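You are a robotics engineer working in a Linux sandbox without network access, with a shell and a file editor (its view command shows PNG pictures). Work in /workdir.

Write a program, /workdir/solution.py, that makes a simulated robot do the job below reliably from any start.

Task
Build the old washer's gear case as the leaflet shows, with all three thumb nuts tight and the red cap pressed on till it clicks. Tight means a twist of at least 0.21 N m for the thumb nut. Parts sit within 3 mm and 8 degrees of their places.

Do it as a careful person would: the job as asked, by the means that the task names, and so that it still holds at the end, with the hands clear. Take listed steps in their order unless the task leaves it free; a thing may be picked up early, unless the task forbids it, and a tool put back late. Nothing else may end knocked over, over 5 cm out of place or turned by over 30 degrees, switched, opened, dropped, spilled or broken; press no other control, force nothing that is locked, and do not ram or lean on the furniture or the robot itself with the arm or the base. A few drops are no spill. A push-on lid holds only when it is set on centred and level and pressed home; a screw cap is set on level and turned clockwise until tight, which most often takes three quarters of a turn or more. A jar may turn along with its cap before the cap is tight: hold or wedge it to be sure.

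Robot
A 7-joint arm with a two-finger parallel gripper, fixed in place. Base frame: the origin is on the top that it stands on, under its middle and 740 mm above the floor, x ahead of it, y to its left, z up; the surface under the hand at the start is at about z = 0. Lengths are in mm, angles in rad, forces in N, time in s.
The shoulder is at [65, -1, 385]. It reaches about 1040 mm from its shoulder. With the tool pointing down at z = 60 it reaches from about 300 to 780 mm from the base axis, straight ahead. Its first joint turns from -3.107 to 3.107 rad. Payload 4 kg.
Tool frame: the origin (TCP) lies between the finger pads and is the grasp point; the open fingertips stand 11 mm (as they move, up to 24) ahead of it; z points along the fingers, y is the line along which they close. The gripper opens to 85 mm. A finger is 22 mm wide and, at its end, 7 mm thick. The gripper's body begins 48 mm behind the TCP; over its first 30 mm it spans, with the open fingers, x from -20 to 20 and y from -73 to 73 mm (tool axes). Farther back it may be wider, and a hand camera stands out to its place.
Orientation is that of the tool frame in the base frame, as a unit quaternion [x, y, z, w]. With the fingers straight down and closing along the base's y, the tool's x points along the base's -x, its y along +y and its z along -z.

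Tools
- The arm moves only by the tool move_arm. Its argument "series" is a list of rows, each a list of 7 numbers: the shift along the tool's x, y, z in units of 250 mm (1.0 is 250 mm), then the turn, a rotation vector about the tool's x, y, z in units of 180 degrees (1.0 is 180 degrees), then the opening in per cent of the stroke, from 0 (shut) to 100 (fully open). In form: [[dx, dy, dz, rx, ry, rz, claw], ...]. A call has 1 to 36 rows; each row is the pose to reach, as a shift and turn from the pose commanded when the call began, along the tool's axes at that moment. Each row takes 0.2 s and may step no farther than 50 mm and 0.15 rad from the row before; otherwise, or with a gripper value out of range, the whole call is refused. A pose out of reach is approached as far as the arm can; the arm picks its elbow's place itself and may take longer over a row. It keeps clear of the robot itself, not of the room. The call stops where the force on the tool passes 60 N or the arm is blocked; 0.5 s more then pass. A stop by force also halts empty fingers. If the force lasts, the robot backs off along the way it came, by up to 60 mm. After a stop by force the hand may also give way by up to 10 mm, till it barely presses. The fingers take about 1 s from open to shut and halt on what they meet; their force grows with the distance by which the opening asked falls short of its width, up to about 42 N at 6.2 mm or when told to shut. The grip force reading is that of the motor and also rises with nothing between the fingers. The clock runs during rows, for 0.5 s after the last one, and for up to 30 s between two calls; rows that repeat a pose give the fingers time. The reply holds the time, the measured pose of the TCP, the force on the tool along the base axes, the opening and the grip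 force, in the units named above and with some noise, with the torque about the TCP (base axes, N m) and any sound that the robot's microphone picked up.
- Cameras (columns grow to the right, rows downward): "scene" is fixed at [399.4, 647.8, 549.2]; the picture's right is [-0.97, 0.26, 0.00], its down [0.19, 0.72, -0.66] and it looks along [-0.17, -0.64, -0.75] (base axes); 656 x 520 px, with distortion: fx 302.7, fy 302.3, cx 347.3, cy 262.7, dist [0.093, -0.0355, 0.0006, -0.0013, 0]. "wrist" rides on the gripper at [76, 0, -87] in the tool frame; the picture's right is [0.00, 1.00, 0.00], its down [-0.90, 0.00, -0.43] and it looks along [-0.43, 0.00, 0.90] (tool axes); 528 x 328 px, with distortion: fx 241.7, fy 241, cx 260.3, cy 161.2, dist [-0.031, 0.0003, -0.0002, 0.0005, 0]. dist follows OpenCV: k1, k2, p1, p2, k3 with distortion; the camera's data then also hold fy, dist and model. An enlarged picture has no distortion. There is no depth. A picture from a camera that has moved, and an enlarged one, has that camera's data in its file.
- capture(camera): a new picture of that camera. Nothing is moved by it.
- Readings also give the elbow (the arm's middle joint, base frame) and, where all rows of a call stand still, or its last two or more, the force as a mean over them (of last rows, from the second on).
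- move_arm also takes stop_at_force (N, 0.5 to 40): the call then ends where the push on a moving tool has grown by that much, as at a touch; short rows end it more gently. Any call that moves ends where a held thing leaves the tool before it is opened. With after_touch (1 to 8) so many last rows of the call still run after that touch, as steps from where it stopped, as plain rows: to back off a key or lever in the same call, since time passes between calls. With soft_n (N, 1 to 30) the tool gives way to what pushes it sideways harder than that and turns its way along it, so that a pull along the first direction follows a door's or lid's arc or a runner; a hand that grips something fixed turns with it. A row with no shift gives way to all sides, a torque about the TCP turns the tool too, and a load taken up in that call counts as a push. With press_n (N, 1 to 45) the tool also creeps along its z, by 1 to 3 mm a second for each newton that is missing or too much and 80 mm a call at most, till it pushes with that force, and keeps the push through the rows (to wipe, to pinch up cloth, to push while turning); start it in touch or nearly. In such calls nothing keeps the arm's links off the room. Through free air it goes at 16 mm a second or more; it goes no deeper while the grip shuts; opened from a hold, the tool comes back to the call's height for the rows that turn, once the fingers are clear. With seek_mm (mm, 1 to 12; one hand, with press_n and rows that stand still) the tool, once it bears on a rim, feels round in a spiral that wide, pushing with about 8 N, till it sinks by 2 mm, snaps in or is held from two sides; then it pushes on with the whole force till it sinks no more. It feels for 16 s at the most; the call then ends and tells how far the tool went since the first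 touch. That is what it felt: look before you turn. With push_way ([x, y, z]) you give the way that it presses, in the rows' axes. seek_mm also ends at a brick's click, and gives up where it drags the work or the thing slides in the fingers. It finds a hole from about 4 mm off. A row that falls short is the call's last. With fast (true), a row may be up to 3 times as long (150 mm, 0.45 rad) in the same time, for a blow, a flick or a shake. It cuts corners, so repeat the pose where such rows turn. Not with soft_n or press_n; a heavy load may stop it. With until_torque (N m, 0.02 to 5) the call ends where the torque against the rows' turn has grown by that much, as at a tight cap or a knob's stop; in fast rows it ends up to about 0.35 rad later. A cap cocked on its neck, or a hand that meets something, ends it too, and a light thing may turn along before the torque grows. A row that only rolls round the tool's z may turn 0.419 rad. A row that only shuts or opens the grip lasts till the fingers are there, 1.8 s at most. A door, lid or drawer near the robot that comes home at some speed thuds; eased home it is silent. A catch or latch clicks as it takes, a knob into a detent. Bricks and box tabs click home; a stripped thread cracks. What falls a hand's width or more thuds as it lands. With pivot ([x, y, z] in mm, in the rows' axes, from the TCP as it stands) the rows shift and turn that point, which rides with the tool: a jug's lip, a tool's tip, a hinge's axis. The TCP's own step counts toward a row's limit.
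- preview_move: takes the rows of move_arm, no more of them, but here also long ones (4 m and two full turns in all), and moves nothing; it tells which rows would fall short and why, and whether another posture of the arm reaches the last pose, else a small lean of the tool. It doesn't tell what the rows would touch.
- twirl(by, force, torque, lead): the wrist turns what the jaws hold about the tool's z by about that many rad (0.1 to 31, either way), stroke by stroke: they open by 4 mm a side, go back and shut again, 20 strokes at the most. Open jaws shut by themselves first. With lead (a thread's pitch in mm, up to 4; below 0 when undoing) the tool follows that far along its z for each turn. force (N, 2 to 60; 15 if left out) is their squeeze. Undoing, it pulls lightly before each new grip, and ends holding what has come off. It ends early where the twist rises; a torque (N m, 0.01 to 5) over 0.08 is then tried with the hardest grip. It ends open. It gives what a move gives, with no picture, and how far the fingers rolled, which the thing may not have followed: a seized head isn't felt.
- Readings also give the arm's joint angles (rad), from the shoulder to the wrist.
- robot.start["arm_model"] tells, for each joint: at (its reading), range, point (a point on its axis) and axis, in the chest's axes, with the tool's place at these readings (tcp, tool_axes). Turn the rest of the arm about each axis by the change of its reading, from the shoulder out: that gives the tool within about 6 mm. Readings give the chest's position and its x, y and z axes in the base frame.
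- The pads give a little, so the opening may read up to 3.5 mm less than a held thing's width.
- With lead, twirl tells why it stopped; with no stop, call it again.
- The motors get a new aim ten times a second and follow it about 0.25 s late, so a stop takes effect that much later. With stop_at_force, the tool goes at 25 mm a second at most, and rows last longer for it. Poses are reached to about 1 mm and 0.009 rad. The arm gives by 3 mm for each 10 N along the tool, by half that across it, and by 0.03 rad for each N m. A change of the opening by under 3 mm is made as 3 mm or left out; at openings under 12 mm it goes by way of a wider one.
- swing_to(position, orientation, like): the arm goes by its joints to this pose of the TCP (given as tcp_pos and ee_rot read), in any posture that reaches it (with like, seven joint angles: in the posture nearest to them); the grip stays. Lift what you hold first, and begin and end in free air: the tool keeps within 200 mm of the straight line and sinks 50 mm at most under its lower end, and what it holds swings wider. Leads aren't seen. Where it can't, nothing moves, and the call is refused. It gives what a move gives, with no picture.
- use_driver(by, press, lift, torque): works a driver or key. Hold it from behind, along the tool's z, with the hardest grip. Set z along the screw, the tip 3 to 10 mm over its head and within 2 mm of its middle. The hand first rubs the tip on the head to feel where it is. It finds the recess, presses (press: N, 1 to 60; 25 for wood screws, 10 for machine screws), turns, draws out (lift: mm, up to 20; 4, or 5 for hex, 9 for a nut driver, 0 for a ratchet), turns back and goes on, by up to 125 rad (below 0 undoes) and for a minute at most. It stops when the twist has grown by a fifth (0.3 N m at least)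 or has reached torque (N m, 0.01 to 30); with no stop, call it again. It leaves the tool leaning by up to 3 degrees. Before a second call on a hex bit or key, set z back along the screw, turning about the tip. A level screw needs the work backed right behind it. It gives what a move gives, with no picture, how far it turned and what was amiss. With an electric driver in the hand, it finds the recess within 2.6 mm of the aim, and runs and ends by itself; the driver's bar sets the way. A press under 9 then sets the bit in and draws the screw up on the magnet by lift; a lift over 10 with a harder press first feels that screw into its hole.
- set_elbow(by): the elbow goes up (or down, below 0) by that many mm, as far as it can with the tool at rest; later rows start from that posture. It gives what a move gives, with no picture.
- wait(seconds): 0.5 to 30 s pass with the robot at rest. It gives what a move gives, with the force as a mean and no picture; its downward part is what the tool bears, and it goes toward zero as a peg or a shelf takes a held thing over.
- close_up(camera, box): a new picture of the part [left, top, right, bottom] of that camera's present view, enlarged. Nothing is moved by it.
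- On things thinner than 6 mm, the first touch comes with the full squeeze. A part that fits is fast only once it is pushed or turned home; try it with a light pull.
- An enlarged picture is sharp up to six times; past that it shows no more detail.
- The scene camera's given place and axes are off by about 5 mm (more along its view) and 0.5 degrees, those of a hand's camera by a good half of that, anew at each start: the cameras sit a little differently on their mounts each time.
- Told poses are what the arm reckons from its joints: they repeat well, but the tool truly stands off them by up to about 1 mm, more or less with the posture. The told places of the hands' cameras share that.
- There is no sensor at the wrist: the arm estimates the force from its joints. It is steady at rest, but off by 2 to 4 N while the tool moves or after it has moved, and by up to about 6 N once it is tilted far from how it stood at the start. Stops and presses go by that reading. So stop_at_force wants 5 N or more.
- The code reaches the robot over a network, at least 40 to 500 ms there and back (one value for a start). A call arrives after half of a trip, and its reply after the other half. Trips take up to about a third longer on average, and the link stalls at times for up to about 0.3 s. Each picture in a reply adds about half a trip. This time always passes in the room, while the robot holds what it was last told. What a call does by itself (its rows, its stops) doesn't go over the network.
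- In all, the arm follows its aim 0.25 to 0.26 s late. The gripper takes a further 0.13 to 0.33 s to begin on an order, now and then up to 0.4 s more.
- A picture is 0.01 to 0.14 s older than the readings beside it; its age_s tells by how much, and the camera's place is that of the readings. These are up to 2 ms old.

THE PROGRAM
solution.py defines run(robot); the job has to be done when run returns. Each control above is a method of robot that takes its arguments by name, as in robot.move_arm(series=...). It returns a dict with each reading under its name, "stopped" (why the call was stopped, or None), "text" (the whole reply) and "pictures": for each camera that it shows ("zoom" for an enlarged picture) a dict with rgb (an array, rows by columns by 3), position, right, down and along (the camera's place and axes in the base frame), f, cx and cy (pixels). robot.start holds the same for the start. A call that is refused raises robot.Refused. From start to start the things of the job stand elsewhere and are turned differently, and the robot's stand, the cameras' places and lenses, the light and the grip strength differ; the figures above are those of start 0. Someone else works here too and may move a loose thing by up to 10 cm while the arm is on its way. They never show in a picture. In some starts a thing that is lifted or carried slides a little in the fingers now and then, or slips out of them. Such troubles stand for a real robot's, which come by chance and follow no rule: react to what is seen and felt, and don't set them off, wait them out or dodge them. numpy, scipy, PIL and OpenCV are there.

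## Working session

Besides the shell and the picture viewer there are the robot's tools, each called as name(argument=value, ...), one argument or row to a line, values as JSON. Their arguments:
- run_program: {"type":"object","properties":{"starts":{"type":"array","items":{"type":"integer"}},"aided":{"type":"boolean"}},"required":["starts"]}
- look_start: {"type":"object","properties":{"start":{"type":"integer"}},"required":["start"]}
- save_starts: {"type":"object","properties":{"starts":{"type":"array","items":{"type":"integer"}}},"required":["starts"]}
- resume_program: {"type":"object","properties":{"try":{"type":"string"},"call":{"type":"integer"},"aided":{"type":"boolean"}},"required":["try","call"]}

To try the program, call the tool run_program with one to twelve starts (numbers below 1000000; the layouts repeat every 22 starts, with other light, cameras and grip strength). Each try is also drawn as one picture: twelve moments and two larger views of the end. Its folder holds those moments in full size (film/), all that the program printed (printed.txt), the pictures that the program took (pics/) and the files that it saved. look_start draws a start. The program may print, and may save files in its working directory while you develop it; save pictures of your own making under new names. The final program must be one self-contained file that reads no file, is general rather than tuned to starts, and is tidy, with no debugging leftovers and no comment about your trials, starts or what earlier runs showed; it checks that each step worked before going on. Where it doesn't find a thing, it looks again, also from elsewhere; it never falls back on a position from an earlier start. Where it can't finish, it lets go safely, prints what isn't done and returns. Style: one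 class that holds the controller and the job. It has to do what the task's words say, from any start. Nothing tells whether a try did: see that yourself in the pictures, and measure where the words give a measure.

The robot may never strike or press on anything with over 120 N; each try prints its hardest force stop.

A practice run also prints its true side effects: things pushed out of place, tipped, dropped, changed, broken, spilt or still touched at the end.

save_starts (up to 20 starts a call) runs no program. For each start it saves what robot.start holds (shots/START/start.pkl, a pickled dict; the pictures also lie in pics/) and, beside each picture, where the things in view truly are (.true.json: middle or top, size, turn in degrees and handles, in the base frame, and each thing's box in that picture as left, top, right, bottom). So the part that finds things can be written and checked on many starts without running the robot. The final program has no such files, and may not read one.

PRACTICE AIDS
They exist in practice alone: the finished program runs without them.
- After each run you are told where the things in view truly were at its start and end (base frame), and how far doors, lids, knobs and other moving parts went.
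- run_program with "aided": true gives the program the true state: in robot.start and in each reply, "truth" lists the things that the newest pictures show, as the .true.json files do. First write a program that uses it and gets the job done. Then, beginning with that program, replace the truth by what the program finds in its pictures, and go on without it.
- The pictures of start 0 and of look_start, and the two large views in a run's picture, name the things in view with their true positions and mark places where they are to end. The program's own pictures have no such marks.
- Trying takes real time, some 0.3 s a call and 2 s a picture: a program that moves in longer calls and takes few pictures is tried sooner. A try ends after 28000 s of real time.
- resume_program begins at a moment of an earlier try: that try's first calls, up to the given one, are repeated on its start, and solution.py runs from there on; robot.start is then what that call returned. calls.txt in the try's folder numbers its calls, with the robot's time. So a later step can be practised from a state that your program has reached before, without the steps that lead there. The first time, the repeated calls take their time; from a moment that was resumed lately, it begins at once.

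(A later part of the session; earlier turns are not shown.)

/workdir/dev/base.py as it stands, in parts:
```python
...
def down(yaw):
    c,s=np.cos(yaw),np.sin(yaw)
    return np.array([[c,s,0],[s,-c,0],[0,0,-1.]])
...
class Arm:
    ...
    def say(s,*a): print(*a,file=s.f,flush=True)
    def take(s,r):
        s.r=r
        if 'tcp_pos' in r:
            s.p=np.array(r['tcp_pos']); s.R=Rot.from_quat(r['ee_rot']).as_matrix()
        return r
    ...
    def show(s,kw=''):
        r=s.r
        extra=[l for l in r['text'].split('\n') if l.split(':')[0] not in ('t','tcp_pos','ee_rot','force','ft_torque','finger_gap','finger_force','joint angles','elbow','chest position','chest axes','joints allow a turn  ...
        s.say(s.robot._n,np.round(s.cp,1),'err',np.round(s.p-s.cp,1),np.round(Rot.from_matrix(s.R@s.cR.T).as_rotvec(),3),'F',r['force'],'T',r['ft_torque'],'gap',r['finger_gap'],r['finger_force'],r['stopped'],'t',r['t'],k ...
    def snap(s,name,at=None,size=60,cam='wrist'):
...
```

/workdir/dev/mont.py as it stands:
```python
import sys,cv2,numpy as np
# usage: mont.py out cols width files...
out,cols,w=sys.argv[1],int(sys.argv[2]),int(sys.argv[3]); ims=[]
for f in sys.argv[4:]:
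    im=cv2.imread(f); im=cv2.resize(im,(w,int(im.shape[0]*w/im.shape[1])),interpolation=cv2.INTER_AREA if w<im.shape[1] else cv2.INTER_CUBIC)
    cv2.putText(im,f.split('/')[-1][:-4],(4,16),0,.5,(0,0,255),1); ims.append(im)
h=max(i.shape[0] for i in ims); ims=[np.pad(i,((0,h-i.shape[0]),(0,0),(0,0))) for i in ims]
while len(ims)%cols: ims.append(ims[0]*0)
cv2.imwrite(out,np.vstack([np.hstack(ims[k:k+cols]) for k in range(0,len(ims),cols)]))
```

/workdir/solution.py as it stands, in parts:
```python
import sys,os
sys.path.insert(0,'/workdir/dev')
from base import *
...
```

View /tmp/a.png

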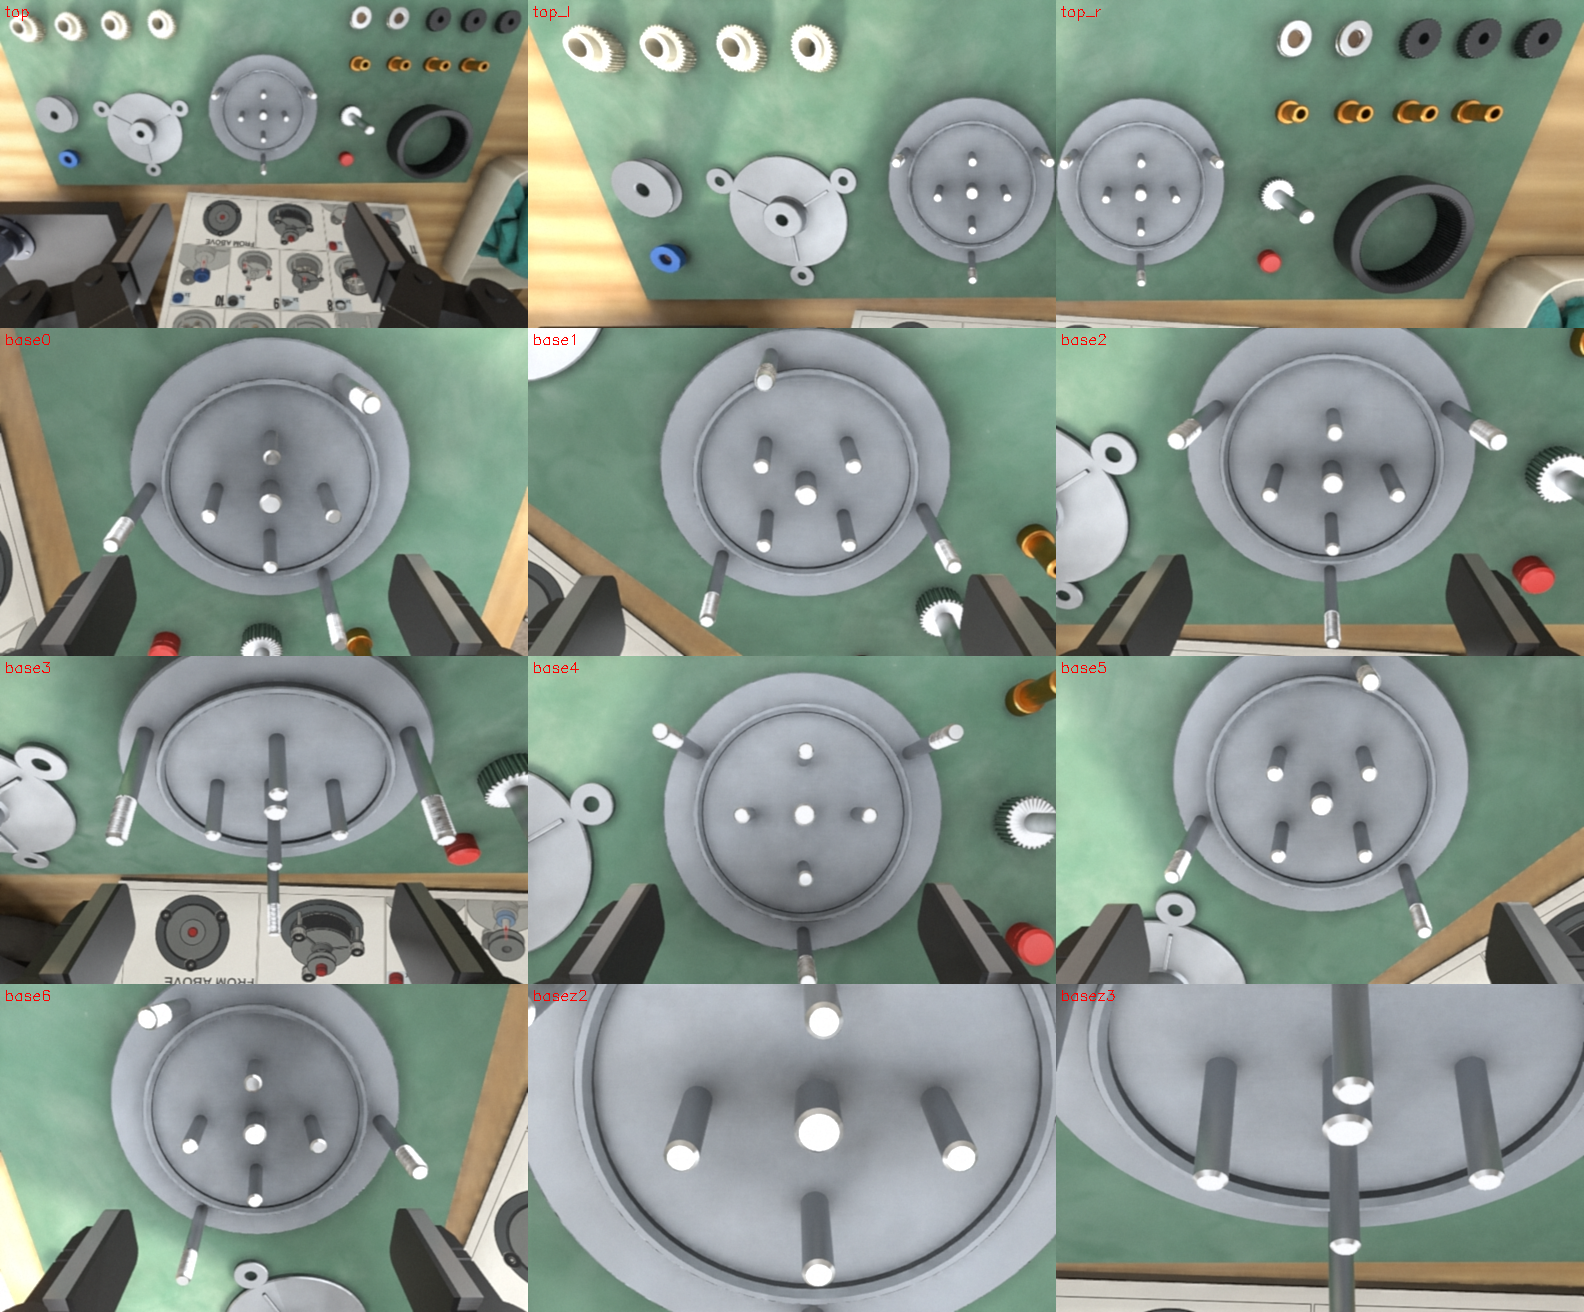

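View /tmp/b.png

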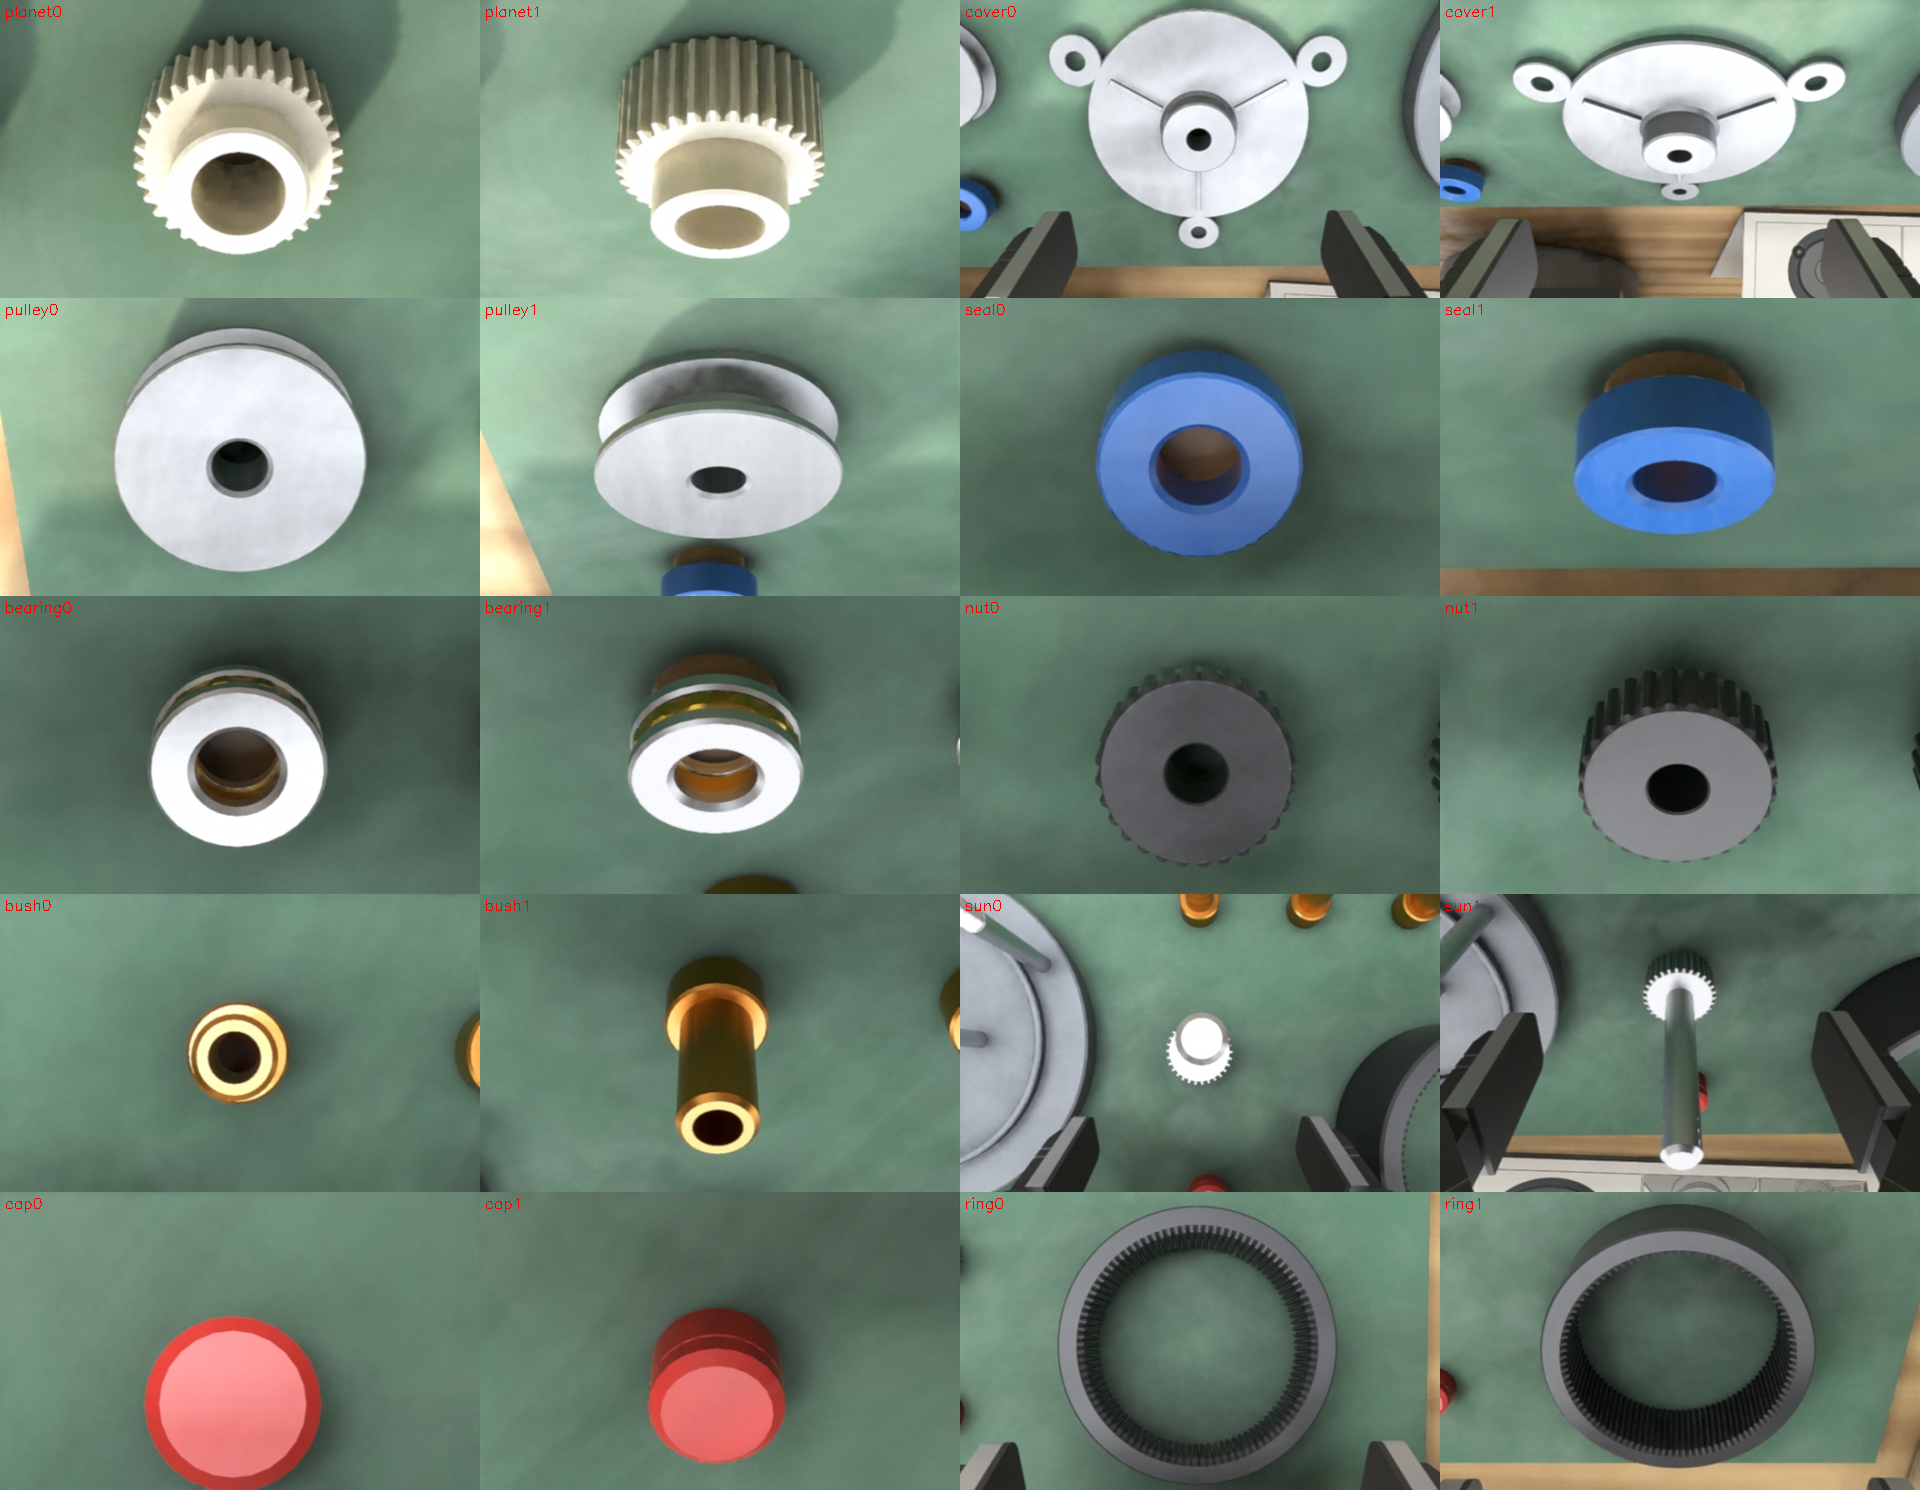

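```bash
cd /workdir; cat > dev/vis.py <<'E'
import numpy as np,cv2,pickle
from scipy.spatial.transform import Rotation as Rot
from scipy.optimize import least_squares
class View:
    def __init__(s,pic,cal=np.zeros(6)):
        if isinstance(pic,str): pic=pickle.load(open(pic,'rb'))
        s.pic=pic; s.rgb=pic['rgb']; s.img=s.rgb.astype(np.float32)
        s.C0=np.array(pic['position'],float); A=np.c_[pic['right'],pic['down'],pic['along']]; u,_,vt=np.linalg.svd(A); s.A0=u@vt
        s.f,s.c=pic['f'],np.array([pic['cx'],pic['cy']]); s.set(cal)
    def set(s,cal):
        s.C=s.C0+s.A0@cal[:3]; s.A=s.A0@Rot.from_rotvec(cal[3:6]).as_matrix(); return s
    def px(s,P):
        d=(np.asarray(P,float)-s.C)@s.A
        return s.c+s.f*d[...,:2]/d[...,2:]
    def ray(s,uv):
        uv=np.asarray(uv,float); return np.concatenate([(uv-s.c)/s.f,np.ones(uv.shape[:-1]+(1,))],-1)@s.A.T
    def at(s,uv,z):
        d=s.ray(uv); return s.C+d*((z-s.C[2])/d[...,2:])
    def sample(s,uv,img=None):
        img=s.img if img is None else img
        sh=uv.shape[:-1]; m=uv.reshape(-1,sh[-1],2).astype(np.float32)
        return cv2.remap(img,m,None,cv2.INTER_LINEAR,borderMode=cv2.BORDER_REPLICATE).reshape(sh+img.shape[2:])
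def circ(c,r,a):
    return np.asarray(c,float)+np.stack([r*np.cos(a),r*np.sin(a),0*a*r],-1)
def edges(v,c,r,n=48,w=3,pol=0):
    a=np.arange(n)*2*np.pi/n
    p=v.px(circ(c,r,a)); t=v.px(circ(c,r,a+.01))-p; nr=np.c_[t[:,1],-t[:,0]]; nr/=np.linalg.norm(nr,axis=1)[:,None]
    nr*=np.sign(np.sum(nr*(p-v.px(c)),1))[:,None]
    s=np.arange(-w-.5,w+.51,.5); I=v.sample(p[:,None]+nr[:,None]*s[None,:,None])
    D=I[:,2:]-I[:,:-2]
    g=np.linalg.norm(D,axis=2) if pol==0 else np.maximum(pol*D.mean(2)*1.7,0)
    k=g.argmax(1); ok=(k>0)&(k<g.shape[1]-1); k=np.clip(k,1,g.shape[1]-2); i=np.arange(n)
    a0,b0,c0=g[i,k-1],g[i,k],g[i,k+1]; off=s[1:-1][k]+.5*.5*(a0-c0)/np.minimum(a0-2*b0+c0,-1e-6)
    H,W=v.rgb.shape[:2]; ok&=(p[:,0]>3)&(p[:,0]<W-4)&(p[:,1]>3)&(p[:,1]<H-4)&(b0>6)
    return a[ok],(p+nr*off[:,None])[ok],nr[ok],b0[ok]
def rzmap(vs,xy,rs,zs,n=72):
    a=np.arange(n)*2*np.pi/n; out=[]
    for v in vs:
        M=np.zeros((len(zs),len(rs)))
        for i,z in enumerate(zs):
            P=circ([*xy,z],rs[None,:],a[:,None]); I=v.sample(v.px(P))
            g=np.linalg.norm(np.gradient(I,axis=1),axis=2)/(rs[1]-rs[0]); M[i]=np.sqrt(g).mean(0)
        out.append(M)
    return out
E
cat > /tmp/g.py <<'E'
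import sys; sys.path.insert(0,'/workdir/dev')
from vis import *
np.set_printoptions(precision=3,suppress=True,linewidth=150)
D='/workdir/runs/005_start0/'
V=[View(D+f'base{k}.pkl') for k in range(7)]; Z=[View(D+f'basez{k}.pkl') for k in range(7)]
obs={2:[(276,155),(278,104),(213,167),(341,167),(276,221),(120,112),(441,113),(277,314)],3:[(275,156),(278,138),(213,179),(339,178),(275,210),(115,184),(446,183),(273,276)],
 0:[(270,175),(332,188),(271,129),(270,239),(208,188),(371,75),(338,312),(110,217)],6:[(255,150),(190,162),(255,216),(254,99),(318,162),(184,296),(147,33),(419,188)]}
def res(x):
    P=x[6:].reshape(-1,3); return np.concatenate([(V[k].set(x[:6]).px(P)-o).ravel() for k,o in obs.items()]+[x[:3]/3,x[3:6]/.005])
x=least_squares(res,np.r_[np.zeros(6),np.tile([343,340,40],8)],loss='soft_l1').x
print(x[:6]);print(x[6:].reshape(-1,3)); print(np.abs(res(x)).max())
P=x[6:].reshape(-1,3); cal=x[:6]
r=np.r_[4.8,[3]*4,[3]*3]
for it,w in enumerate((4,3,2,2)):
    O=[]
    for v in V+Z:
        v.set(cal)
        for j in range(8):
            a,q,nr,g=edges(v,P[j],r[j],24,w*(v.f/400)**.5,-1)
            if len(a)>12: O.append((v,j,a,q,nr,g))
    def res(x):
        for v in V+Z: v.set(x[:6])
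        P=x[6:30].reshape(-1,3); r=x[30:]
        return np.concatenate([np.sum((v.px(circ(P[j],r[j],a))-q)*nr,1) for v,j,a,q,nr,g in O]+[x[:3]/3,x[3:6]/.005])
    s=least_squares(res,np.r_[cal,P.ravel(),r],loss='cauchy',f_scale=.4); x=s.x; cal,P,r=x[:6],x[6:30].reshape(-1,3),x[30:]
    print(cal,np.median(np.abs(s.fun)))
print(P,r); print(P-P[0], np.hypot(*(P-P[0])[:,:2].T))
np.save('/tmp/cal0.npy',cal)
E
python3 /tmp/g.py
```

```text
[ 0.604 -0.477 -0.19  -0.003  0.004  0.003]
[[350.158 344.608  42.409]
 [350.313 376.265  56.632]
 [318.581 344.624  56.673]
 [381.88  344.384  56.487]
 [350.108 312.977  57.06 ]
 [288.176 380.592  82.298]
 [412.652 380.373  82.085]
 [349.891 273.082  82.371]]
4.1150913288581705
[ 0.464 -0.277  2.239  0.     0.005  0.002] 0.41865837796395294
[ 0.371 -0.505  2.16  -0.     0.005  0.001] 0.318670340472079
[ 0.324 -0.503  2.288 -0.     0.005  0.001] 0.2740737500827559
[ 0.314 -0.496  2.286 -0.     0.005  0.001] 0.2755114676235485
[[350.18  344.944  43.287]
 [350.153 375.782  56.185]
 [318.767 344.992  57.3  ]
 [381.625 344.864  57.162]
 [350.103 313.45   57.148]
 [288.851 380.499  82.189]
 [411.62  380.346  82.146]
 [350.009 273.894  81.863]] [4.885 3.524 3.089 3.084 3.076 3.031 3.074 3.163]
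[[  0.      0.      0.   ]
 [ -0.028  30.838  12.899]
 [-31.413   0.048  14.013]
 [ 31.445  -0.08   13.875]
 [ -0.077 -31.494  13.861]
 [-61.329  35.555  38.903]
 [ 61.44   35.402  38.859]
 [ -0.171 -71.05   38.576]] [ 0.    30.838 31.413 31.445 31.494 70.89  70.909 71.05 ]
```

```bash
cd /workdir; cat > /tmp/g2.py <<'E'
import sys; sys.path.insert(0,'/workdir/dev')
from vis import *
from scipy.ndimage import maximum_filter
np.set_printoptions(precision=2,suppress=True,linewidth=150)
D='/workdir/runs/005_start0/'; cal=np.load('/tmp/cal0.npy')
def peaks(name,files,xy,R,z0,z1,fit):
    vs=[View(D+f+'.pkl',cal) for f in files]
    c=np.array([*xy,fit[1]],float); r=fit[0]
    for w in (8,5,3,2):
        O=[(v,)+edges(v,c,r,72,w,fit[2]) for v in vs]
        s=least_squares(lambda x:np.concatenate([np.sum((v.px(circ(x[:3],x[3],a))-q)*nr,1) for v,a,q,nr,g in O]),np.r_[c,r],loss='cauchy',f_scale=.5); c,r=s.x[:3],s.x[3]
    print(name,'fit',c,round(r,2),np.median(abs(s.fun)).round(2))
    rs=np.arange(2,R,.1); zs=np.arange(z0,z1,.2)
    M=rzmap(vs,c[:2],rs,zs); M=np.mean(M,0)
    pk=np.argwhere((M==maximum_filter(M,(9,5)))); pk=sorted(pk,key=lambda k:-M[tuple(k)])[:9]
    print('   ',' '.join(f'(r{rs[j]:.1f} z{zs[i]:.1f} {M[i,j]:.1f})' for i,j in pk))
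two=lambda n:[n+'0',n+'1']
peaks('base',[f'base{k}' for k in range(7)],(350.15,344.9),90,5,30,(83,22,0))
peaks('planet',two('planet'),(215,465),18,5,37,(7.2,34,1))
peaks('cover',two('cover'),(160,309),65,5,33,(6.3,29,1))
peaks('pulley',two('pulley'),(28,345),30,5,27,(27.6,24,-1))
peaks('seal',two('seal'),(25,270),17,5,28,(14.5,25,0))
peaks('bearing',two('bearing'),(478,472),15,5,28,(12.6,25,-1))
peaks('nut',two('nut'),(585,472),16,5,27,(4.5,24,1))
peaks('bush',two('bush'),(485,415),12,5,47,(4.2,44,1))
peaks('sun',two('sun'),(485,340),17,5,96,(4.7,93,-1))
peaks('cap',two('cap'),(490,272),14,5,30,(8.5,24,-1))
peaks('ring',two('ring'),(615,298),61,5,50,(57.5,46,0))
E
python3 /tmp/g2.py; cd runs/005_start0;  python3 ../../dev/mont.py /tmp/a.png 3 528 fs100.png fs35.png fs0.png fw100.png fw35.png fw0.png
```

```text
base fit [349.92 345.02  21.74] 81.24 0.29
    (r81.4 z21.4 7.4) (r58.0 z23.0 7.3) (r58.7 z24.6 7.0) (r60.4 z27.2 7.0) (r59.8 z20.4 6.9) (r59.5 z22.8 6.9) (r62.4 z26.4 6.5) (r57.3 z26.4 6.5) (r62.0 z19.4 6.2)
planet fit [215.37 464.77  34.11] 7.19 0.17
    (r7.2 z34.2 22.1) (r11.1 z33.6 14.7) (r10.5 z34.2 11.0) (r17.1 z23.4 10.5) (r15.4 z24.2 8.8) (r7.8 z35.6 8.3) (r10.9 z24.0 7.7) (r5.9 z36.6 7.6) (r5.4 z30.0 7.5)
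cover fit [160.29 314.87  28.71] 6.17 0.17
    (r6.2 z28.6 16.8) (r59.0 z12.8 12.1) (r17.9 z28.6 10.1) (r59.7 z11.6 9.9) (r19.1 z27.8 8.2) (r21.0 z12.8 7.4) (r60.7 z9.2 6.5) (r4.3 z22.8 6.3) (r2.0 z15.2 6.1)
pulley fit [ 28.44 344.93  24.02] 27.52 0.29
    (r6.2 z23.0 17.7) (r27.5 z24.0 15.0) (r7.4 z24.0 14.3) (r28.0 z10.4 9.5) (r27.4 z21.0 6.9) (r4.4 z17.0 6.5) (r8.3 z21.8 6.1) (r7.8 z22.0 6.0) (r3.9 z17.2 5.9)
seal fit [ 25.24 271.    25.47] 14.9 0.39
    (r6.1 z25.2 12.2) (r14.9 z25.4 11.7) (r3.3 z17.4 6.3) (r4.1 z19.0 6.1) (r2.0 z14.2 5.9) (r13.5 z24.4 5.8) (r2.4 z16.8 5.8) (r14.7 z16.4 5.8) (r4.9 z18.6 5.7)
bearing fit [478.43 471.17  24.62] 12.41 0.32
    (r7.2 z24.6 21.7) (r12.4 z24.6 21.4) (r6.2 z23.6 17.6) (r12.9 z23.8 15.9) (r13.0 z17.2 10.2) (r12.5 z18.0 10.1) (r5.9 z18.4 9.7) (r6.1 z21.8 9.6) (r11.9 z16.0 9.1)
nut fit [585.44 471.12  23.72] 4.61 0.32
    (r4.6 z23.8 16.8) (r13.5 z23.6 14.0) (r14.2 z22.6 7.7) (r14.5 z18.4 5.7) (r2.5 z14.2 5.6) (r14.5 z14.8 5.6) (r2.0 z20.0 5.4) (r14.4 z13.6 5.4) (r2.2 z26.8 5.4)
bush fit [485.49 414.53  44.01] 4.16 0.1
    (r4.2 z44.0 29.3) (r6.0 z44.0 24.8) (r4.1 z45.8 19.8) (r4.2 z42.0 19.2) (r6.1 z42.0 18.9) (r9.4 z18.2 18.1) (r7.0 z43.0 18.1) (r5.9 z46.0 17.5) (r4.3 z40.0 17.2)
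sun fit [485.64 339.74  92.98] 4.57 0.25
    (r4.6 z93.0 14.9) (r5.9 z91.4 12.0) (r5.8 z93.8 10.2) (r14.1 z24.4 9.8) (r5.9 z84.8 8.9) (r6.0 z87.4 8.3) (r15.5 z23.0 8.0) (r4.6 z88.2 7.7) (r15.2 z26.0 7.6)
cap fit [490.17 269.72  21.82] 8.49 0.43
    (r10.5 z29.8 8.7) (r11.5 z28.2 6.2) (r10.7 z25.8 5.9) (r6.4 z18.0 5.5) (r10.6 z17.4 5.4) (r5.9 z21.8 5.4) (r5.4 z26.2 5.4) (r9.7 z24.0 5.2) (r4.7 z15.0 5.2)
ring fit [615.26 297.58  45.97] 56.95 0.17
    (r56.9 z46.0 10.2) (r49.8 z46.0 9.6) (r58.0 z44.8 7.3) (r51.7 z38.4 7.0) (r53.3 z32.4 7.0) (r53.9 z30.2 6.8) (r52.7 z34.6 6.5) (r58.5 z12.4 6.2) (r60.9 z32.6 6.2)
```

View /tmp/a.png

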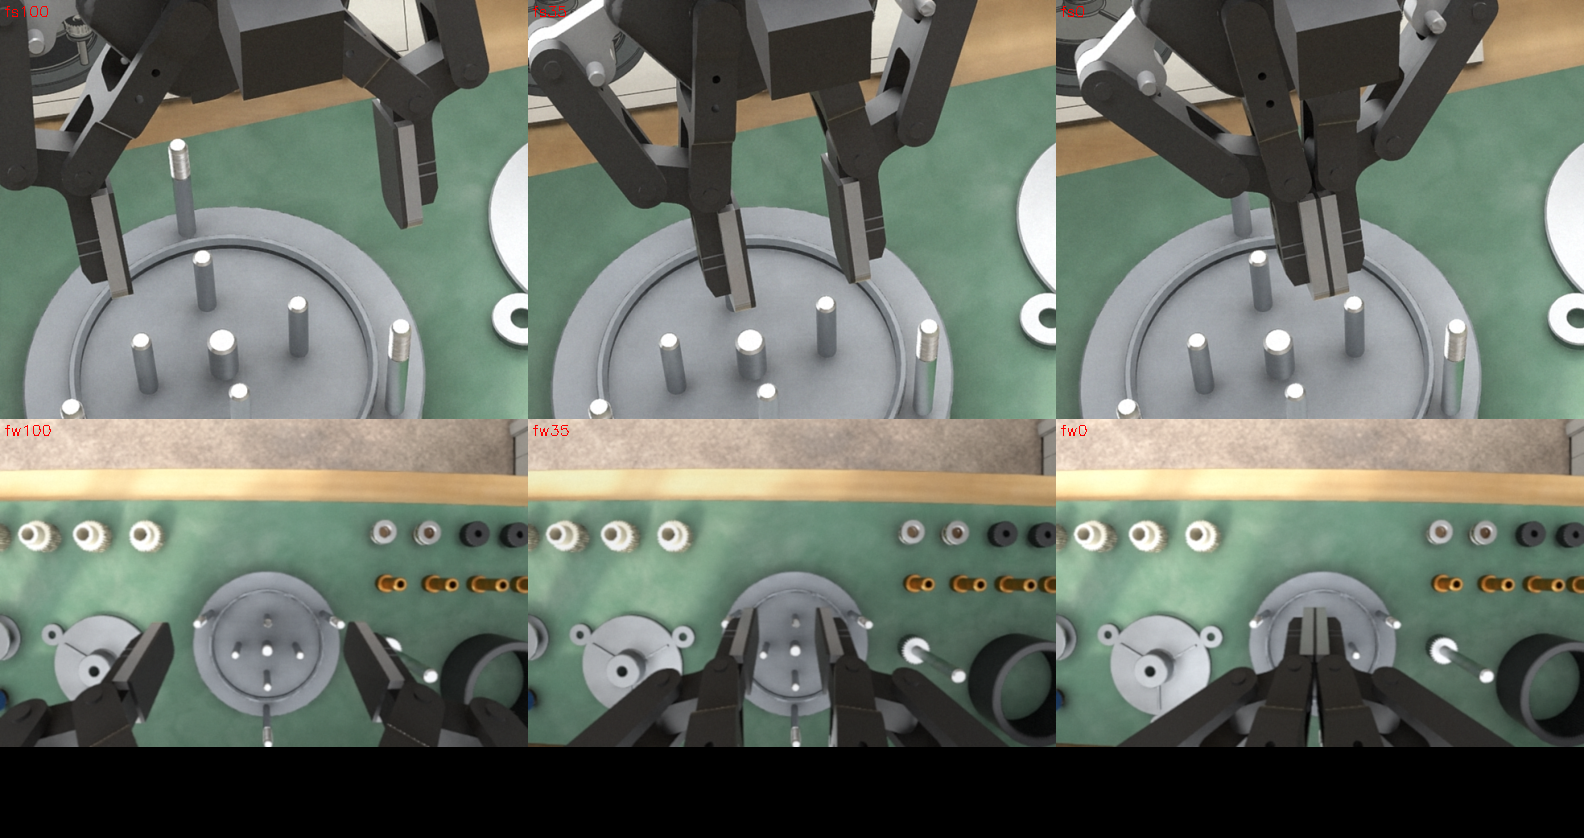

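```bash
cd /workdir; cat >> dev/base.py <<'E'
def tip(gap): return np.sqrt(57.5**2-(gap/2-5.7)**2)-33.0
class Exp(Arm):
    def go(s,p=None,R=None,claw=None,step=45,rest=0,**kw):
        p=s.cp if p is None else np.array(p,float); R=s.cR if R is None else R
        if claw is not None: s.claw=claw
        d=s.cR.T@(p-s.cp); w=Rot.from_matrix(s.cR.T@R).as_rotvec()
        n=int(min(36-rest,max(1,np.ceil(np.linalg.norm(d)/step),np.ceil(np.linalg.norm(w)/.14))))
        rows=[[*(d*k/n/250),*(w*k/n/np.pi),s.claw] for k in range(1,n+1)]
        rows+=[rows[-1]]*rest
        r=s.take(s.robot.move_arm(series=[[float(v) for v in q] for q in rows],**kw))
        s.cp,s.cR=p,R
        s.show(kw)
        if r['stopped'] or 'press_n' in kw or 'soft_n' in kw or 'out of reach' in r['text']: s.cp=s.p.copy(); s.cR=s.R.copy(); s.n=1
        elif not kw:
            s.n+=1; g=max(.15,1/s.n); s.cp=s.cp+g*(s.p-s.cp); s.cR=Rot.from_rotvec(g*Rot.from_matrix(s.R@s.cR.T).as_rotvec()).as_matrix()@s.cR
        return r
    def pick(s,name,xy,top,width,depth,yaw=np.pi/2,extra=12,high=150):
        s.say('== pick',name); R=down(yaw)
        s.go([*s.cp[:2],max(high,s.cp[2])]); s.go([*xy,high],R,claw=(width+extra)/.85)
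        s.go([*xy,top+24+12],R,rest=1); s.snap(name+'_pre',[*xy,top],max(50,width*1.6))
        z=top-depth+tip(width)
        s.go([*xy,z],R,step=5,stop_at_force=10)
        s.go(claw=max(0,width-7)/.85)
        s.held=s.R.T@(np.array([*xy,top])-s.p); s.held[1]=0; s.say('held',s.held.round(1))
        s.go([*xy,high+10],R); s.width=width
        s.snap(name+'_held',s.p+s.R@s.held,50)
    def put(s,name,xy,entry,home,h,yaw,drop=0,off=(0,0),free=4,high=150,release=True):
        s.say('== put',name); R=down(yaw)
        at=lambda z:np.array([xy[0]+off[0],xy[1]+off[1],z+h])-R@s.held
        s.go([*at(0)[:2],max(high,at(entry+15)[2])],R); s.go(at(entry+4),R,rest=1)
        s.snap(name+'_over',[*xy,entry+h/2],70 if h<37 else 130); s.snap(name+'_sover',[*xy,entry],120,'scene')
        r=s.go(at(max(home+drop,entry-7)),R,step=1.5,stop_at_force=6)
        if r['stopped']:
            s.go(rest=2,press_n=10,seek_mm=4)
        s.go([*s.cp[:2],at(home+drop-(0 if drop else 1.5))[2]],R,step=2.5,stop_at_force=10)
        s.say('   bottom at',round((s.p+s.R@s.held)[2]-h,1),'home',home)
        s.snap(name+'_sin',[*xy,home+h+20],150,'scene')
        if release:
            s.go(claw=(s.width+free)/.85)
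            s.go([*s.cp[:2],max(high,s.cp[2]+40)],R)
            s.snap(name+'_done',[*xy,home+h],110)
E
cat > solution.py <<'E'
import sys,os
sys.path.insert(0,'/workdir/dev')
from base import *
def run(robot):
    a=Exp(robot); a.scene=robot.start['pictures']['scene']
    B=np.array([350,345.]); P=np.pi
    a.go([343,400,260],down(P/2))
    a.pick('bearing1',(478,472),25,26,8); a.put('bearing1',B,43,22,10,P/4)
    pins=[B+31.5*np.array([np.cos(t),np.sin(t)]) for t in (0,P/2,P,-P/2)]
    for k in range(4):
        a.pick(f'bush{k}',(485+55*k,415),44,14,18); a.put(f'bush{k}',pins[k],57,22,36,P/2)
    for k in range(4):
        a.pick(f'planet{k}',(215-62*k,465),34,22,8.5,extra=16); a.put(f'planet{k}',pins[k],58,32,26,P/2)
    a.pick('sun',(485,340),93,12,28,high=190); a.put('sun',B,48,32,85,P/2,high=190)
    a.pick('bearing2',(528,472),25,26,6,high=170); a.put('bearing2',B,117,48,10,P/4,drop=7,high=170)
E
```

```text
(no output)
```

run_program(
  starts=[0,1,2,3],
)

```text
start 0: the program ran to its end; ended at 321 s after 204 calls; force stops 0; side effects: none; picture: runs/006_start0/film.png
truly, at the start (base frame, mm): thrust bearing middle [478.0, 472.0, 20.0], turned -180.0 degrees; thrust bearing middle [528.0, 472.0, 20.0], turned -180.0 degrees; flanged bush middle [485.0, 415.0, 26.0], turned -180.0 degrees; planet gear middle [215.0, 465.0, 21.0], turned -180.0 degrees; flanged bush middle [540.0, 415.0, 26.0], turned -180.0 degrees; planet gear middle [153.0, 465.0, 21.0], turned -180.0 degrees; flanged bush middle [595.0, 415.0, 26.0], turned -180.0 degrees; planet gear middle [91.0, 465.0, 21.0], turned -180.0 degrees; flanged bush middle [650.0, 415.0, 26.0], turned -180.0 degrees; planet gear middle [29.0, 465.0, 21.0], turned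 -180.0 degrees; sun gear shaft middle [485.0, 340.0, 51.0], turned -180.0 degrees; ring gear middle [615.0, 298.0, 27.0], turned -180.0 degrees; gear case cover middle [160.0, 303.0, 19.0], turned 180.0 degrees; shaft seal middle [25.0, 270.0, 20.0], turned -180.0 degrees; belt pulley middle [28.0, 345.0, 16.0], turned -180.0 degrees; thumb nut middle [585.0, 472.0, 16.0], turned -180.0 degrees
truly, at the end (base frame, mm): thrust bearing middle [350.0, 345.0, 27.0], turned 135.0 degrees; thrust bearing middle [350.0, 345.0, 115.0], turned 135.0 degrees; flanged bush middle [382.0, 345.0, 40.0], turned -179.0 degrees; planet gear middle [382.0, 345.0, 45.0], turned -180.0 degrees; flanged bush middle [350.0, 377.0, 40.0], turned 180.0 degrees; planet gear middle [107.0, 403.0, 21.0], turned 175.0 degrees; flanged bush middle [319.0, 345.0, 40.0], turned 171.0 degrees; planet gear middle [319.0, 346.0, 45.0], turned -178.0 degrees; flanged bush middle [350.0, 314.0, 40.0], turned 179.0 degrees; planet gear middle [350.0, 314.0, 45.0], turned -180.0 degrees; sun gear shaft middle [350.0, 345.0, 75.0], turned 173.0 degrees; ring gear middle [615.0, 298.0, 27.0], turned -180.0 degrees; gear case cover middle [160.0, 303.0, 19.0], turned -180.0 degrees; shaft seal middle [25.0, 270.0, 20.0], turned -180.0 degrees; belt pulley middle [28.0, 345.0, 16.0], turned -180.0 degrees; thumb nut middle [585.0, 472.0, 16.0], turned -180.0 degrees

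start 1: the program ran to its end; ended at 287 s after 205 calls; force stops 0; side effects: none; picture: runs/006_start1/film.png
truly, at the start (base frame, mm): thrust bearing middle [478.0, 472.0, 20.0], turned -180.0 degrees; thrust bearing middle [528.0, 472.0, 20.0], turned -180.0 degrees; flanged bush middle [485.0, 415.0, 26.0], turned -180.0 degrees; planet gear middle [215.0, 465.0, 21.0], turned -180.0 degrees; flanged bush middle [540.0, 415.0, 26.0], turned -180.0 degrees; planet gear middle [153.0, 465.0, 21.0], turned -180.0 degrees; flanged bush middle [595.0, 415.0, 26.0], turned -180.0 degrees; planet gear middle [91.0, 465.0, 21.0], turned -180.0 degrees; flanged bush middle [650.0, 415.0, 26.0], turned -180.0 degrees; planet gear middle [29.0, 465.0, 21.0], turned -180.0 degrees; sun gear shaft middle [485.0, 340.0, 51.0], turned -180.0 degrees; ring gear middle [615.0, 298.0, 27.0], turned -180.0 degrees; gear case cover middle [160.0, 303.0, 19.0], turned 180.0 degrees; shaft seal middle [25.0, 270.0, 20.0], turned -180.0 degrees; belt pulley middle [28.0, 345.0, 16.0], turned -180.0 degrees; thumb nut middle [585.0, 472.0, 16.0], turned -180.0 degrees
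truly, at the end (base frame, mm): thrust bearing middle [350.0, 345.0, 33.0], turned 132.0 degrees; thrust bearing middle [359.0, 345.0, 124.0], turned 135.0 degrees; flanged bush middle [382.0, 345.0, 40.0], turned -154.0 degrees; planet gear middle [382.0, 345.0, 45.0], turned -151.0 degrees; flanged bush middle [350.0, 377.0, 40.0], turned -174.0 degrees; planet gear middle [350.0, 377.0, 45.0], turned -173.0 degrees; flanged bush middle [318.0, 345.0, 40.0], turned -169.0 degrees; planet gear middle [318.0, 345.0, 45.0], turned -162.0 degrees; flanged bush middle [653.0, 418.0, 26.0], turned 179.0 degrees; planet gear middle [351.0, 316.0, 35.0], turned -180.0 degrees; sun gear shaft middle [355.0, 345.0, 80.0], turned -177.0 degrees; ring gear middle [615.0, 298.0, 27.0], turned -180.0 degrees; gear case cover middle [160.0, 303.0, 19.0], turned 180.0 degrees; shaft seal middle [25.0, 270.0, 20.0], turned 180.0 degrees; belt pulley middle [28.0, 345.0, 16.0], turned 180.0 degrees; thumb nut middle [585.0, 472.0, 16.0], turned 180.0 degrees

start 2: the program ran to its end; ended at 312 s after 202 calls; force stops 0; side effects: none; picture: runs/006_start2/film.png
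truly, at the start (base frame, mm): thrust bearing middle [478.0, 472.0, 20.0], turned -180.0 degrees; thrust bearing middle [528.0, 472.0, 20.0], turned -180.0 degrees; flanged bush middle [485.0, 415.0, 26.0], turned -180.0 degrees; planet gear middle [215.0, 465.0, 21.0], turned -180.0 degrees; flanged bush middle [540.0, 415.0, 26.0], turned -180.0 degrees; planet gear middle [153.0, 465.0, 21.0], turned -180.0 degrees; flanged bush middle [595.0, 415.0, 26.0], turned -180.0 degrees; planet gear middle [91.0, 465.0, 21.0], turned -180.0 degrees; flanged bush middle [650.0, 415.0, 26.0], turned -180.0 degrees; planet gear middle [29.0, 465.0, 21.0], turned -180.0 degrees; sun gear shaft middle [485.0, 340.0, 51.0], turned -180.0 degrees; ring gear middle [615.0, 298.0, 27.0], turned -180.0 degrees; gear case cover middle [160.0, 303.0, 19.0], turned 180.0 degrees; shaft seal middle [25.0, 270.0, 20.0], turned -180.0 degrees; belt pulley middle [28.0, 345.0, 16.0], turned -180.0 degrees; thumb nut middle [585.0, 472.0, 16.0], turned -180.0 degrees
truly, at the end (base frame, mm): thrust bearing middle [350.0, 345.0, 27.0], turned 127.0 degrees; thrust bearing middle [349.0, 344.0, 117.0], turned 121.0 degrees; flanged bush middle [382.0, 345.0, 40.0], turned -175.0 degrees; planet gear middle [382.0, 345.0, 45.0], turned -168.0 degrees; flanged bush middle [350.0, 377.0, 40.0], turned 180.0 degrees; planet gear middle [350.0, 377.0, 45.0], turned 180.0 degrees; flanged bush middle [318.0, 345.0, 40.0], turned -174.0 degrees; planet gear middle [318.0, 345.0, 45.0], turned -174.0 degrees; flanged bush middle [350.0, 313.0, 40.0], turned -179.0 degrees; planet gear middle [350.0, 313.0, 45.0], turned -178.0 degrees; sun gear shaft middle [350.0, 345.0, 75.0], turned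 176.0 degrees; ring gear middle [615.0, 298.0, 27.0], turned -180.0 degrees; gear case cover middle [160.0, 303.0, 19.0], turned -180.0 degrees; shaft seal middle [25.0, 270.0, 20.0], turned -180.0 degrees; belt pulley middle [28.0, 345.0, 16.0], turned -180.0 degrees; thumb nut middle [585.0, 472.0, 16.0], turned -180.0 degrees

start 3: the program ran to its end; ended at 303 s after 204 calls; force stops 0; side effects: none; picture: runs/006_start3/film.png
truly, at the start (base frame, mm): thrust bearing middle [478.0, 472.0, 20.0], turned -180.0 degrees; thrust bearing middle [528.0, 472.0, 20.0], turned -180.0 degrees; flanged bush middle [485.0, 415.0, 26.0], turned -180.0 degrees; planet gear middle [215.0, 465.0, 21.0], turned -180.0 degrees; flanged bush middle [540.0, 415.0, 26.0], turned -180.0 degrees; planet gear middle [153.0, 465.0, 21.0], turned -180.0 degrees; flanged bush middle [595.0, 415.0, 26.0], turned -180.0 degrees; planet gear middle [91.0, 465.0, 21.0], turned -180.0 degrees; flanged bush middle [650.0, 415.0, 26.0], turned -180.0 degrees; planet gear middle [29.0, 465.0, 21.0], turned -180.0 degrees; sun gear shaft middle [485.0, 340.0, 51.0], turned -180.0 degrees; ring gear middle [615.0, 298.0, 27.0], turned -180.0 degrees; gear case cover middle [160.0, 303.0, 19.0], turned 180.0 degrees; shaft seal middle [25.0, 270.0, 20.0], turned -180.0 degrees; belt pulley middle [28.0, 345.0, 16.0], turned -180.0 degrees; thumb nut middle [585.0, 472.0, 16.0], turned -180.0 degrees
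truly, at the end (base frame, mm): thrust bearing middle [350.0, 345.0, 28.0], turned 136.0 degrees; thrust bearing middle [316.0, 470.0, 21.0], turned 29.0 degrees; flanged bush middle [382.0, 345.0, 40.0], turned -172.0 degrees; planet gear middle [382.0, 345.0, 45.0], turned -169.0 degrees; flanged bush middle [350.0, 377.0, 40.0], turned -173.0 degrees; planet gear middle [350.0, 377.0, 45.0], turned -172.0 degrees; flanged bush middle [591.0, 416.0, 26.0], turned 179.0 degrees; planet gear middle [318.0, 344.0, 35.0], turned 180.0 degrees; flanged bush middle [350.0, 313.0, 40.0], turned -180.0 degrees; planet gear middle [350.0, 313.0, 45.0], turned -170.0 degrees; sun gear shaft middle [352.0, 343.0, 75.0], turned -168.0 degrees; ring gear middle [615.0, 298.0, 27.0], turned -180.0 degrees; gear case cover middle [160.0, 303.0, 19.0], turned -180.0 degrees; shaft seal middle [25.0, 270.0, 20.0], turned -180.0 degrees; belt pulley middle [28.0, 345.0, 16.0], turned -180.0 degrees; thumb nut middle [585.0, 472.0, 16.0], turned -180.0 degrees
```

```bash
cd /workdir; cat > dev/brief.sh <<'E'
#!/bin/bash
grep -E "==|bottom|stopped|press_n|sound|held|click|thud" $1 | grep -v snap | sed -E 's/T \[[^]]*\] //; s/\(the readings are from after the stop\)//; s/; the commanded pose is now the measured one//' | cut -c1-${2:-330}
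E
chmod +x dev/brief.sh; dev/brief.sh runs/006_start0/log.txt
```

```text
== pick bearing1
held [-0.1  0.  16.3]
== put bearing1
15 [350.  345.   62.3] err [0.9 0.5 2.9] [-0.001 -0.003  0.   ] F [-0.5, 1.2, 1.3] gap 26.0 40.8 stopped in row 8: the force on the tool changed by as much as was asked; the commanded pose now lies on the row's line, as far along as the tool got t 20.5 {'stop_at_force': 6} ["stopped in row 8: the force on the tool changed by as 
16 [350.9 345.5  65.2] err [-0.3 -0.1 -3.8] [-0.     0.006 -0.045] F [-6.1, -2.4, 11.1] gap 26.0 40.9 None t 37.7 {'press_n': 10, 'seek_mm': 4} ['mean force: [0.0, 0.07, 9.01]', 'the tool went since the first touch: [-0.3, 0.1, -3.6]']
   bottom at 23.1 home 22
== pick bush0
held [0.3 0.  4.8]
== put bush0
   bottom at 22.0 home 22
== pick bush1
held [-0.2  0.   5.7]
== put bush1
   bottom at 21.8 home 22
== pick bush2
held [-0.8  0.   6.7]
== put bush2
   bottom at 21.7 home 22
== pick bush3
held [-0.3  0.   6.5]
== put bush3
   bottom at 21.9 home 22
== pick planet0
held [ 0.2  0.  16.1]
== put planet0
106 [381.5 344.8  93.1] err [0.  0.4 2.6] [-0.    -0.003  0.003] F [-1.2, 0.3, 1.5] gap 22.0 41.3 stopped in row 8: the force on the tool changed by as much as was asked; the commanded pose now lies on the row's line, as far along as the tool got t 163.0 {'stop_at_force': 6} ["stopped in row 8: the force on the tool changed by a
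107 [381.5 345.2  95.7] err [  1.3  -0.5 -21.6] [-0.003  0.011 -0.   ] F [0.5, -0.6, 2.0] gap 22.0 40.6 stopped in row 3: it sank and bears again, or is held from two sides t 167.0 {'press_n': 10, 'seek_mm': 4} ['mean force: [-1.46, -1.33, 6.2]', 'the tool went since the first touch: [1.2, -0.3, -21.7]', 'stopped in row 3: it sa
   bottom at 32.0 home 32
== pick planet1
held [-0.1  0.  15.6]
== put planet1
   bottom at 30.0 home 32
== pick planet2
held [ 0.1  0.  15.6]
== put planet2
143 [318.5 344.9  92.6] err [0.8 0.1 2.7] [-0.001  0.001 -0.003] F [-0.2, -2.0, 1.7] gap 22.0 40.5 stopped in row 8: the force on the tool changed by as much as was asked; the commanded pose now lies on the row's line, as far along as the tool got t 216.0 {'stop_at_force': 6} ["stopped in row 8: the force on the tool changed by 
144 [319.3 345.   95.3] err [ -0.9  -0.4 -21.9] [-0.003  0.    -0.003] F [-0.6, -0.4, 2.1] gap 22.0 40.4 stopped in row 3: it sank and bears again, or is held from two sides t 219.2 {'press_n': 10, 'seek_mm': 4} ['mean force: [-1.14, -1.0, 5.83]', 'the tool went since the first touch: [-0.4, -0.4, -21.7]', 'stopped in row 3: it 
   bottom at 31.8 home 32
== pick planet3
held [ 0.1  0.  16.1]
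== put planet3
162 [350.  313.4  93.1] err [-0.1 -0.2  2.6] [ 0.001  0.001 -0.003] F [-1.6, -1.3, 1.7] gap 22.0 41.1 stopped in row 8: the force on the tool changed by as much as was asked; the commanded pose now lies on the row's line, as far along as the tool got t 245.5 {'stop_at_force': 6} ["stopped in row 8: the force on the tool changed 
163 [349.9 313.2  95.7] err [ 0.9 -2.9 -5.4] [ 0.013 -0.001  0.006] F [0.1, -0.9, 2.1] gap 22.0 40.5 stopped in row 3: it sank and bears again, or is held from two sides t 252.2 {'press_n': 10, 'seek_mm': 4} ['mean force: [-1.97, -0.21, 8.89]', 'the tool went since the first touch: [0.7, -3.0, -5.2]', 'stopped in row 3: it sank 
164 [350.8 310.3  72.6] err [-0.3  0.5 17. ] [ 0.014 -0.     0.003] F [0.2, 0.6, 0.9] gap 22.0 40.8 stopped in row 4: the force on the tool changed by as much as was asked; the commanded pose now lies on the row's line, as far along as the tool got t 253.8 {'stop_at_force': 10} ["stopped in row 4: the force on the tool changed b
   bottom at 47.5 home 32
== pick sun
held [-0.1  0.  -3.3]
== put sun
   bottom at 33.0 home 32
== pick bearing2
held [ 0.1  0.  17.7]
== put bearing2
199 [349.9 344.9 137.7] err [0.6 1.  5.7] [0.001 0.003 0.   ] F [0.1, -1.0, 0.8] gap 26.0 41.2 stopped in row 8: the force on the tool changed by as much as was asked; the commanded pose now lies on the row's line, as far along as the tool got t 298.4 {'stop_at_force': 6} ["stopped in row 8: the force on the tool changed by as m
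200 [350.5 345.9 143.4] err [-2.5 -0.3 -6.3] [ 0.001 -0.008 -0.002] F [1.1, -2.1, 10.8] gap 26.0 41.1 None t 315.8 {'press_n': 10, 'seek_mm': 4} ['mean force: [-0.45, -0.8, 8.72]', 'the tool went since the first touch: [-2.6, -0.2, -5.9]']
201 [348.  345.6  82.7] err [ 1.5  0.3 54.7] [ 0.006 -0.004 -0.001] F [0.6, -0.7, 3.4] gap 26.0 41.7 stopped in row 4: the force on the tool changed by as much as was asked; the commanded pose now lies on the row's line, as far along as the tool got t 317.4 {'stop_at_force': 10} ["stopped in row 4: the force on the tool changed 
   bottom at 109.7 home 48
```

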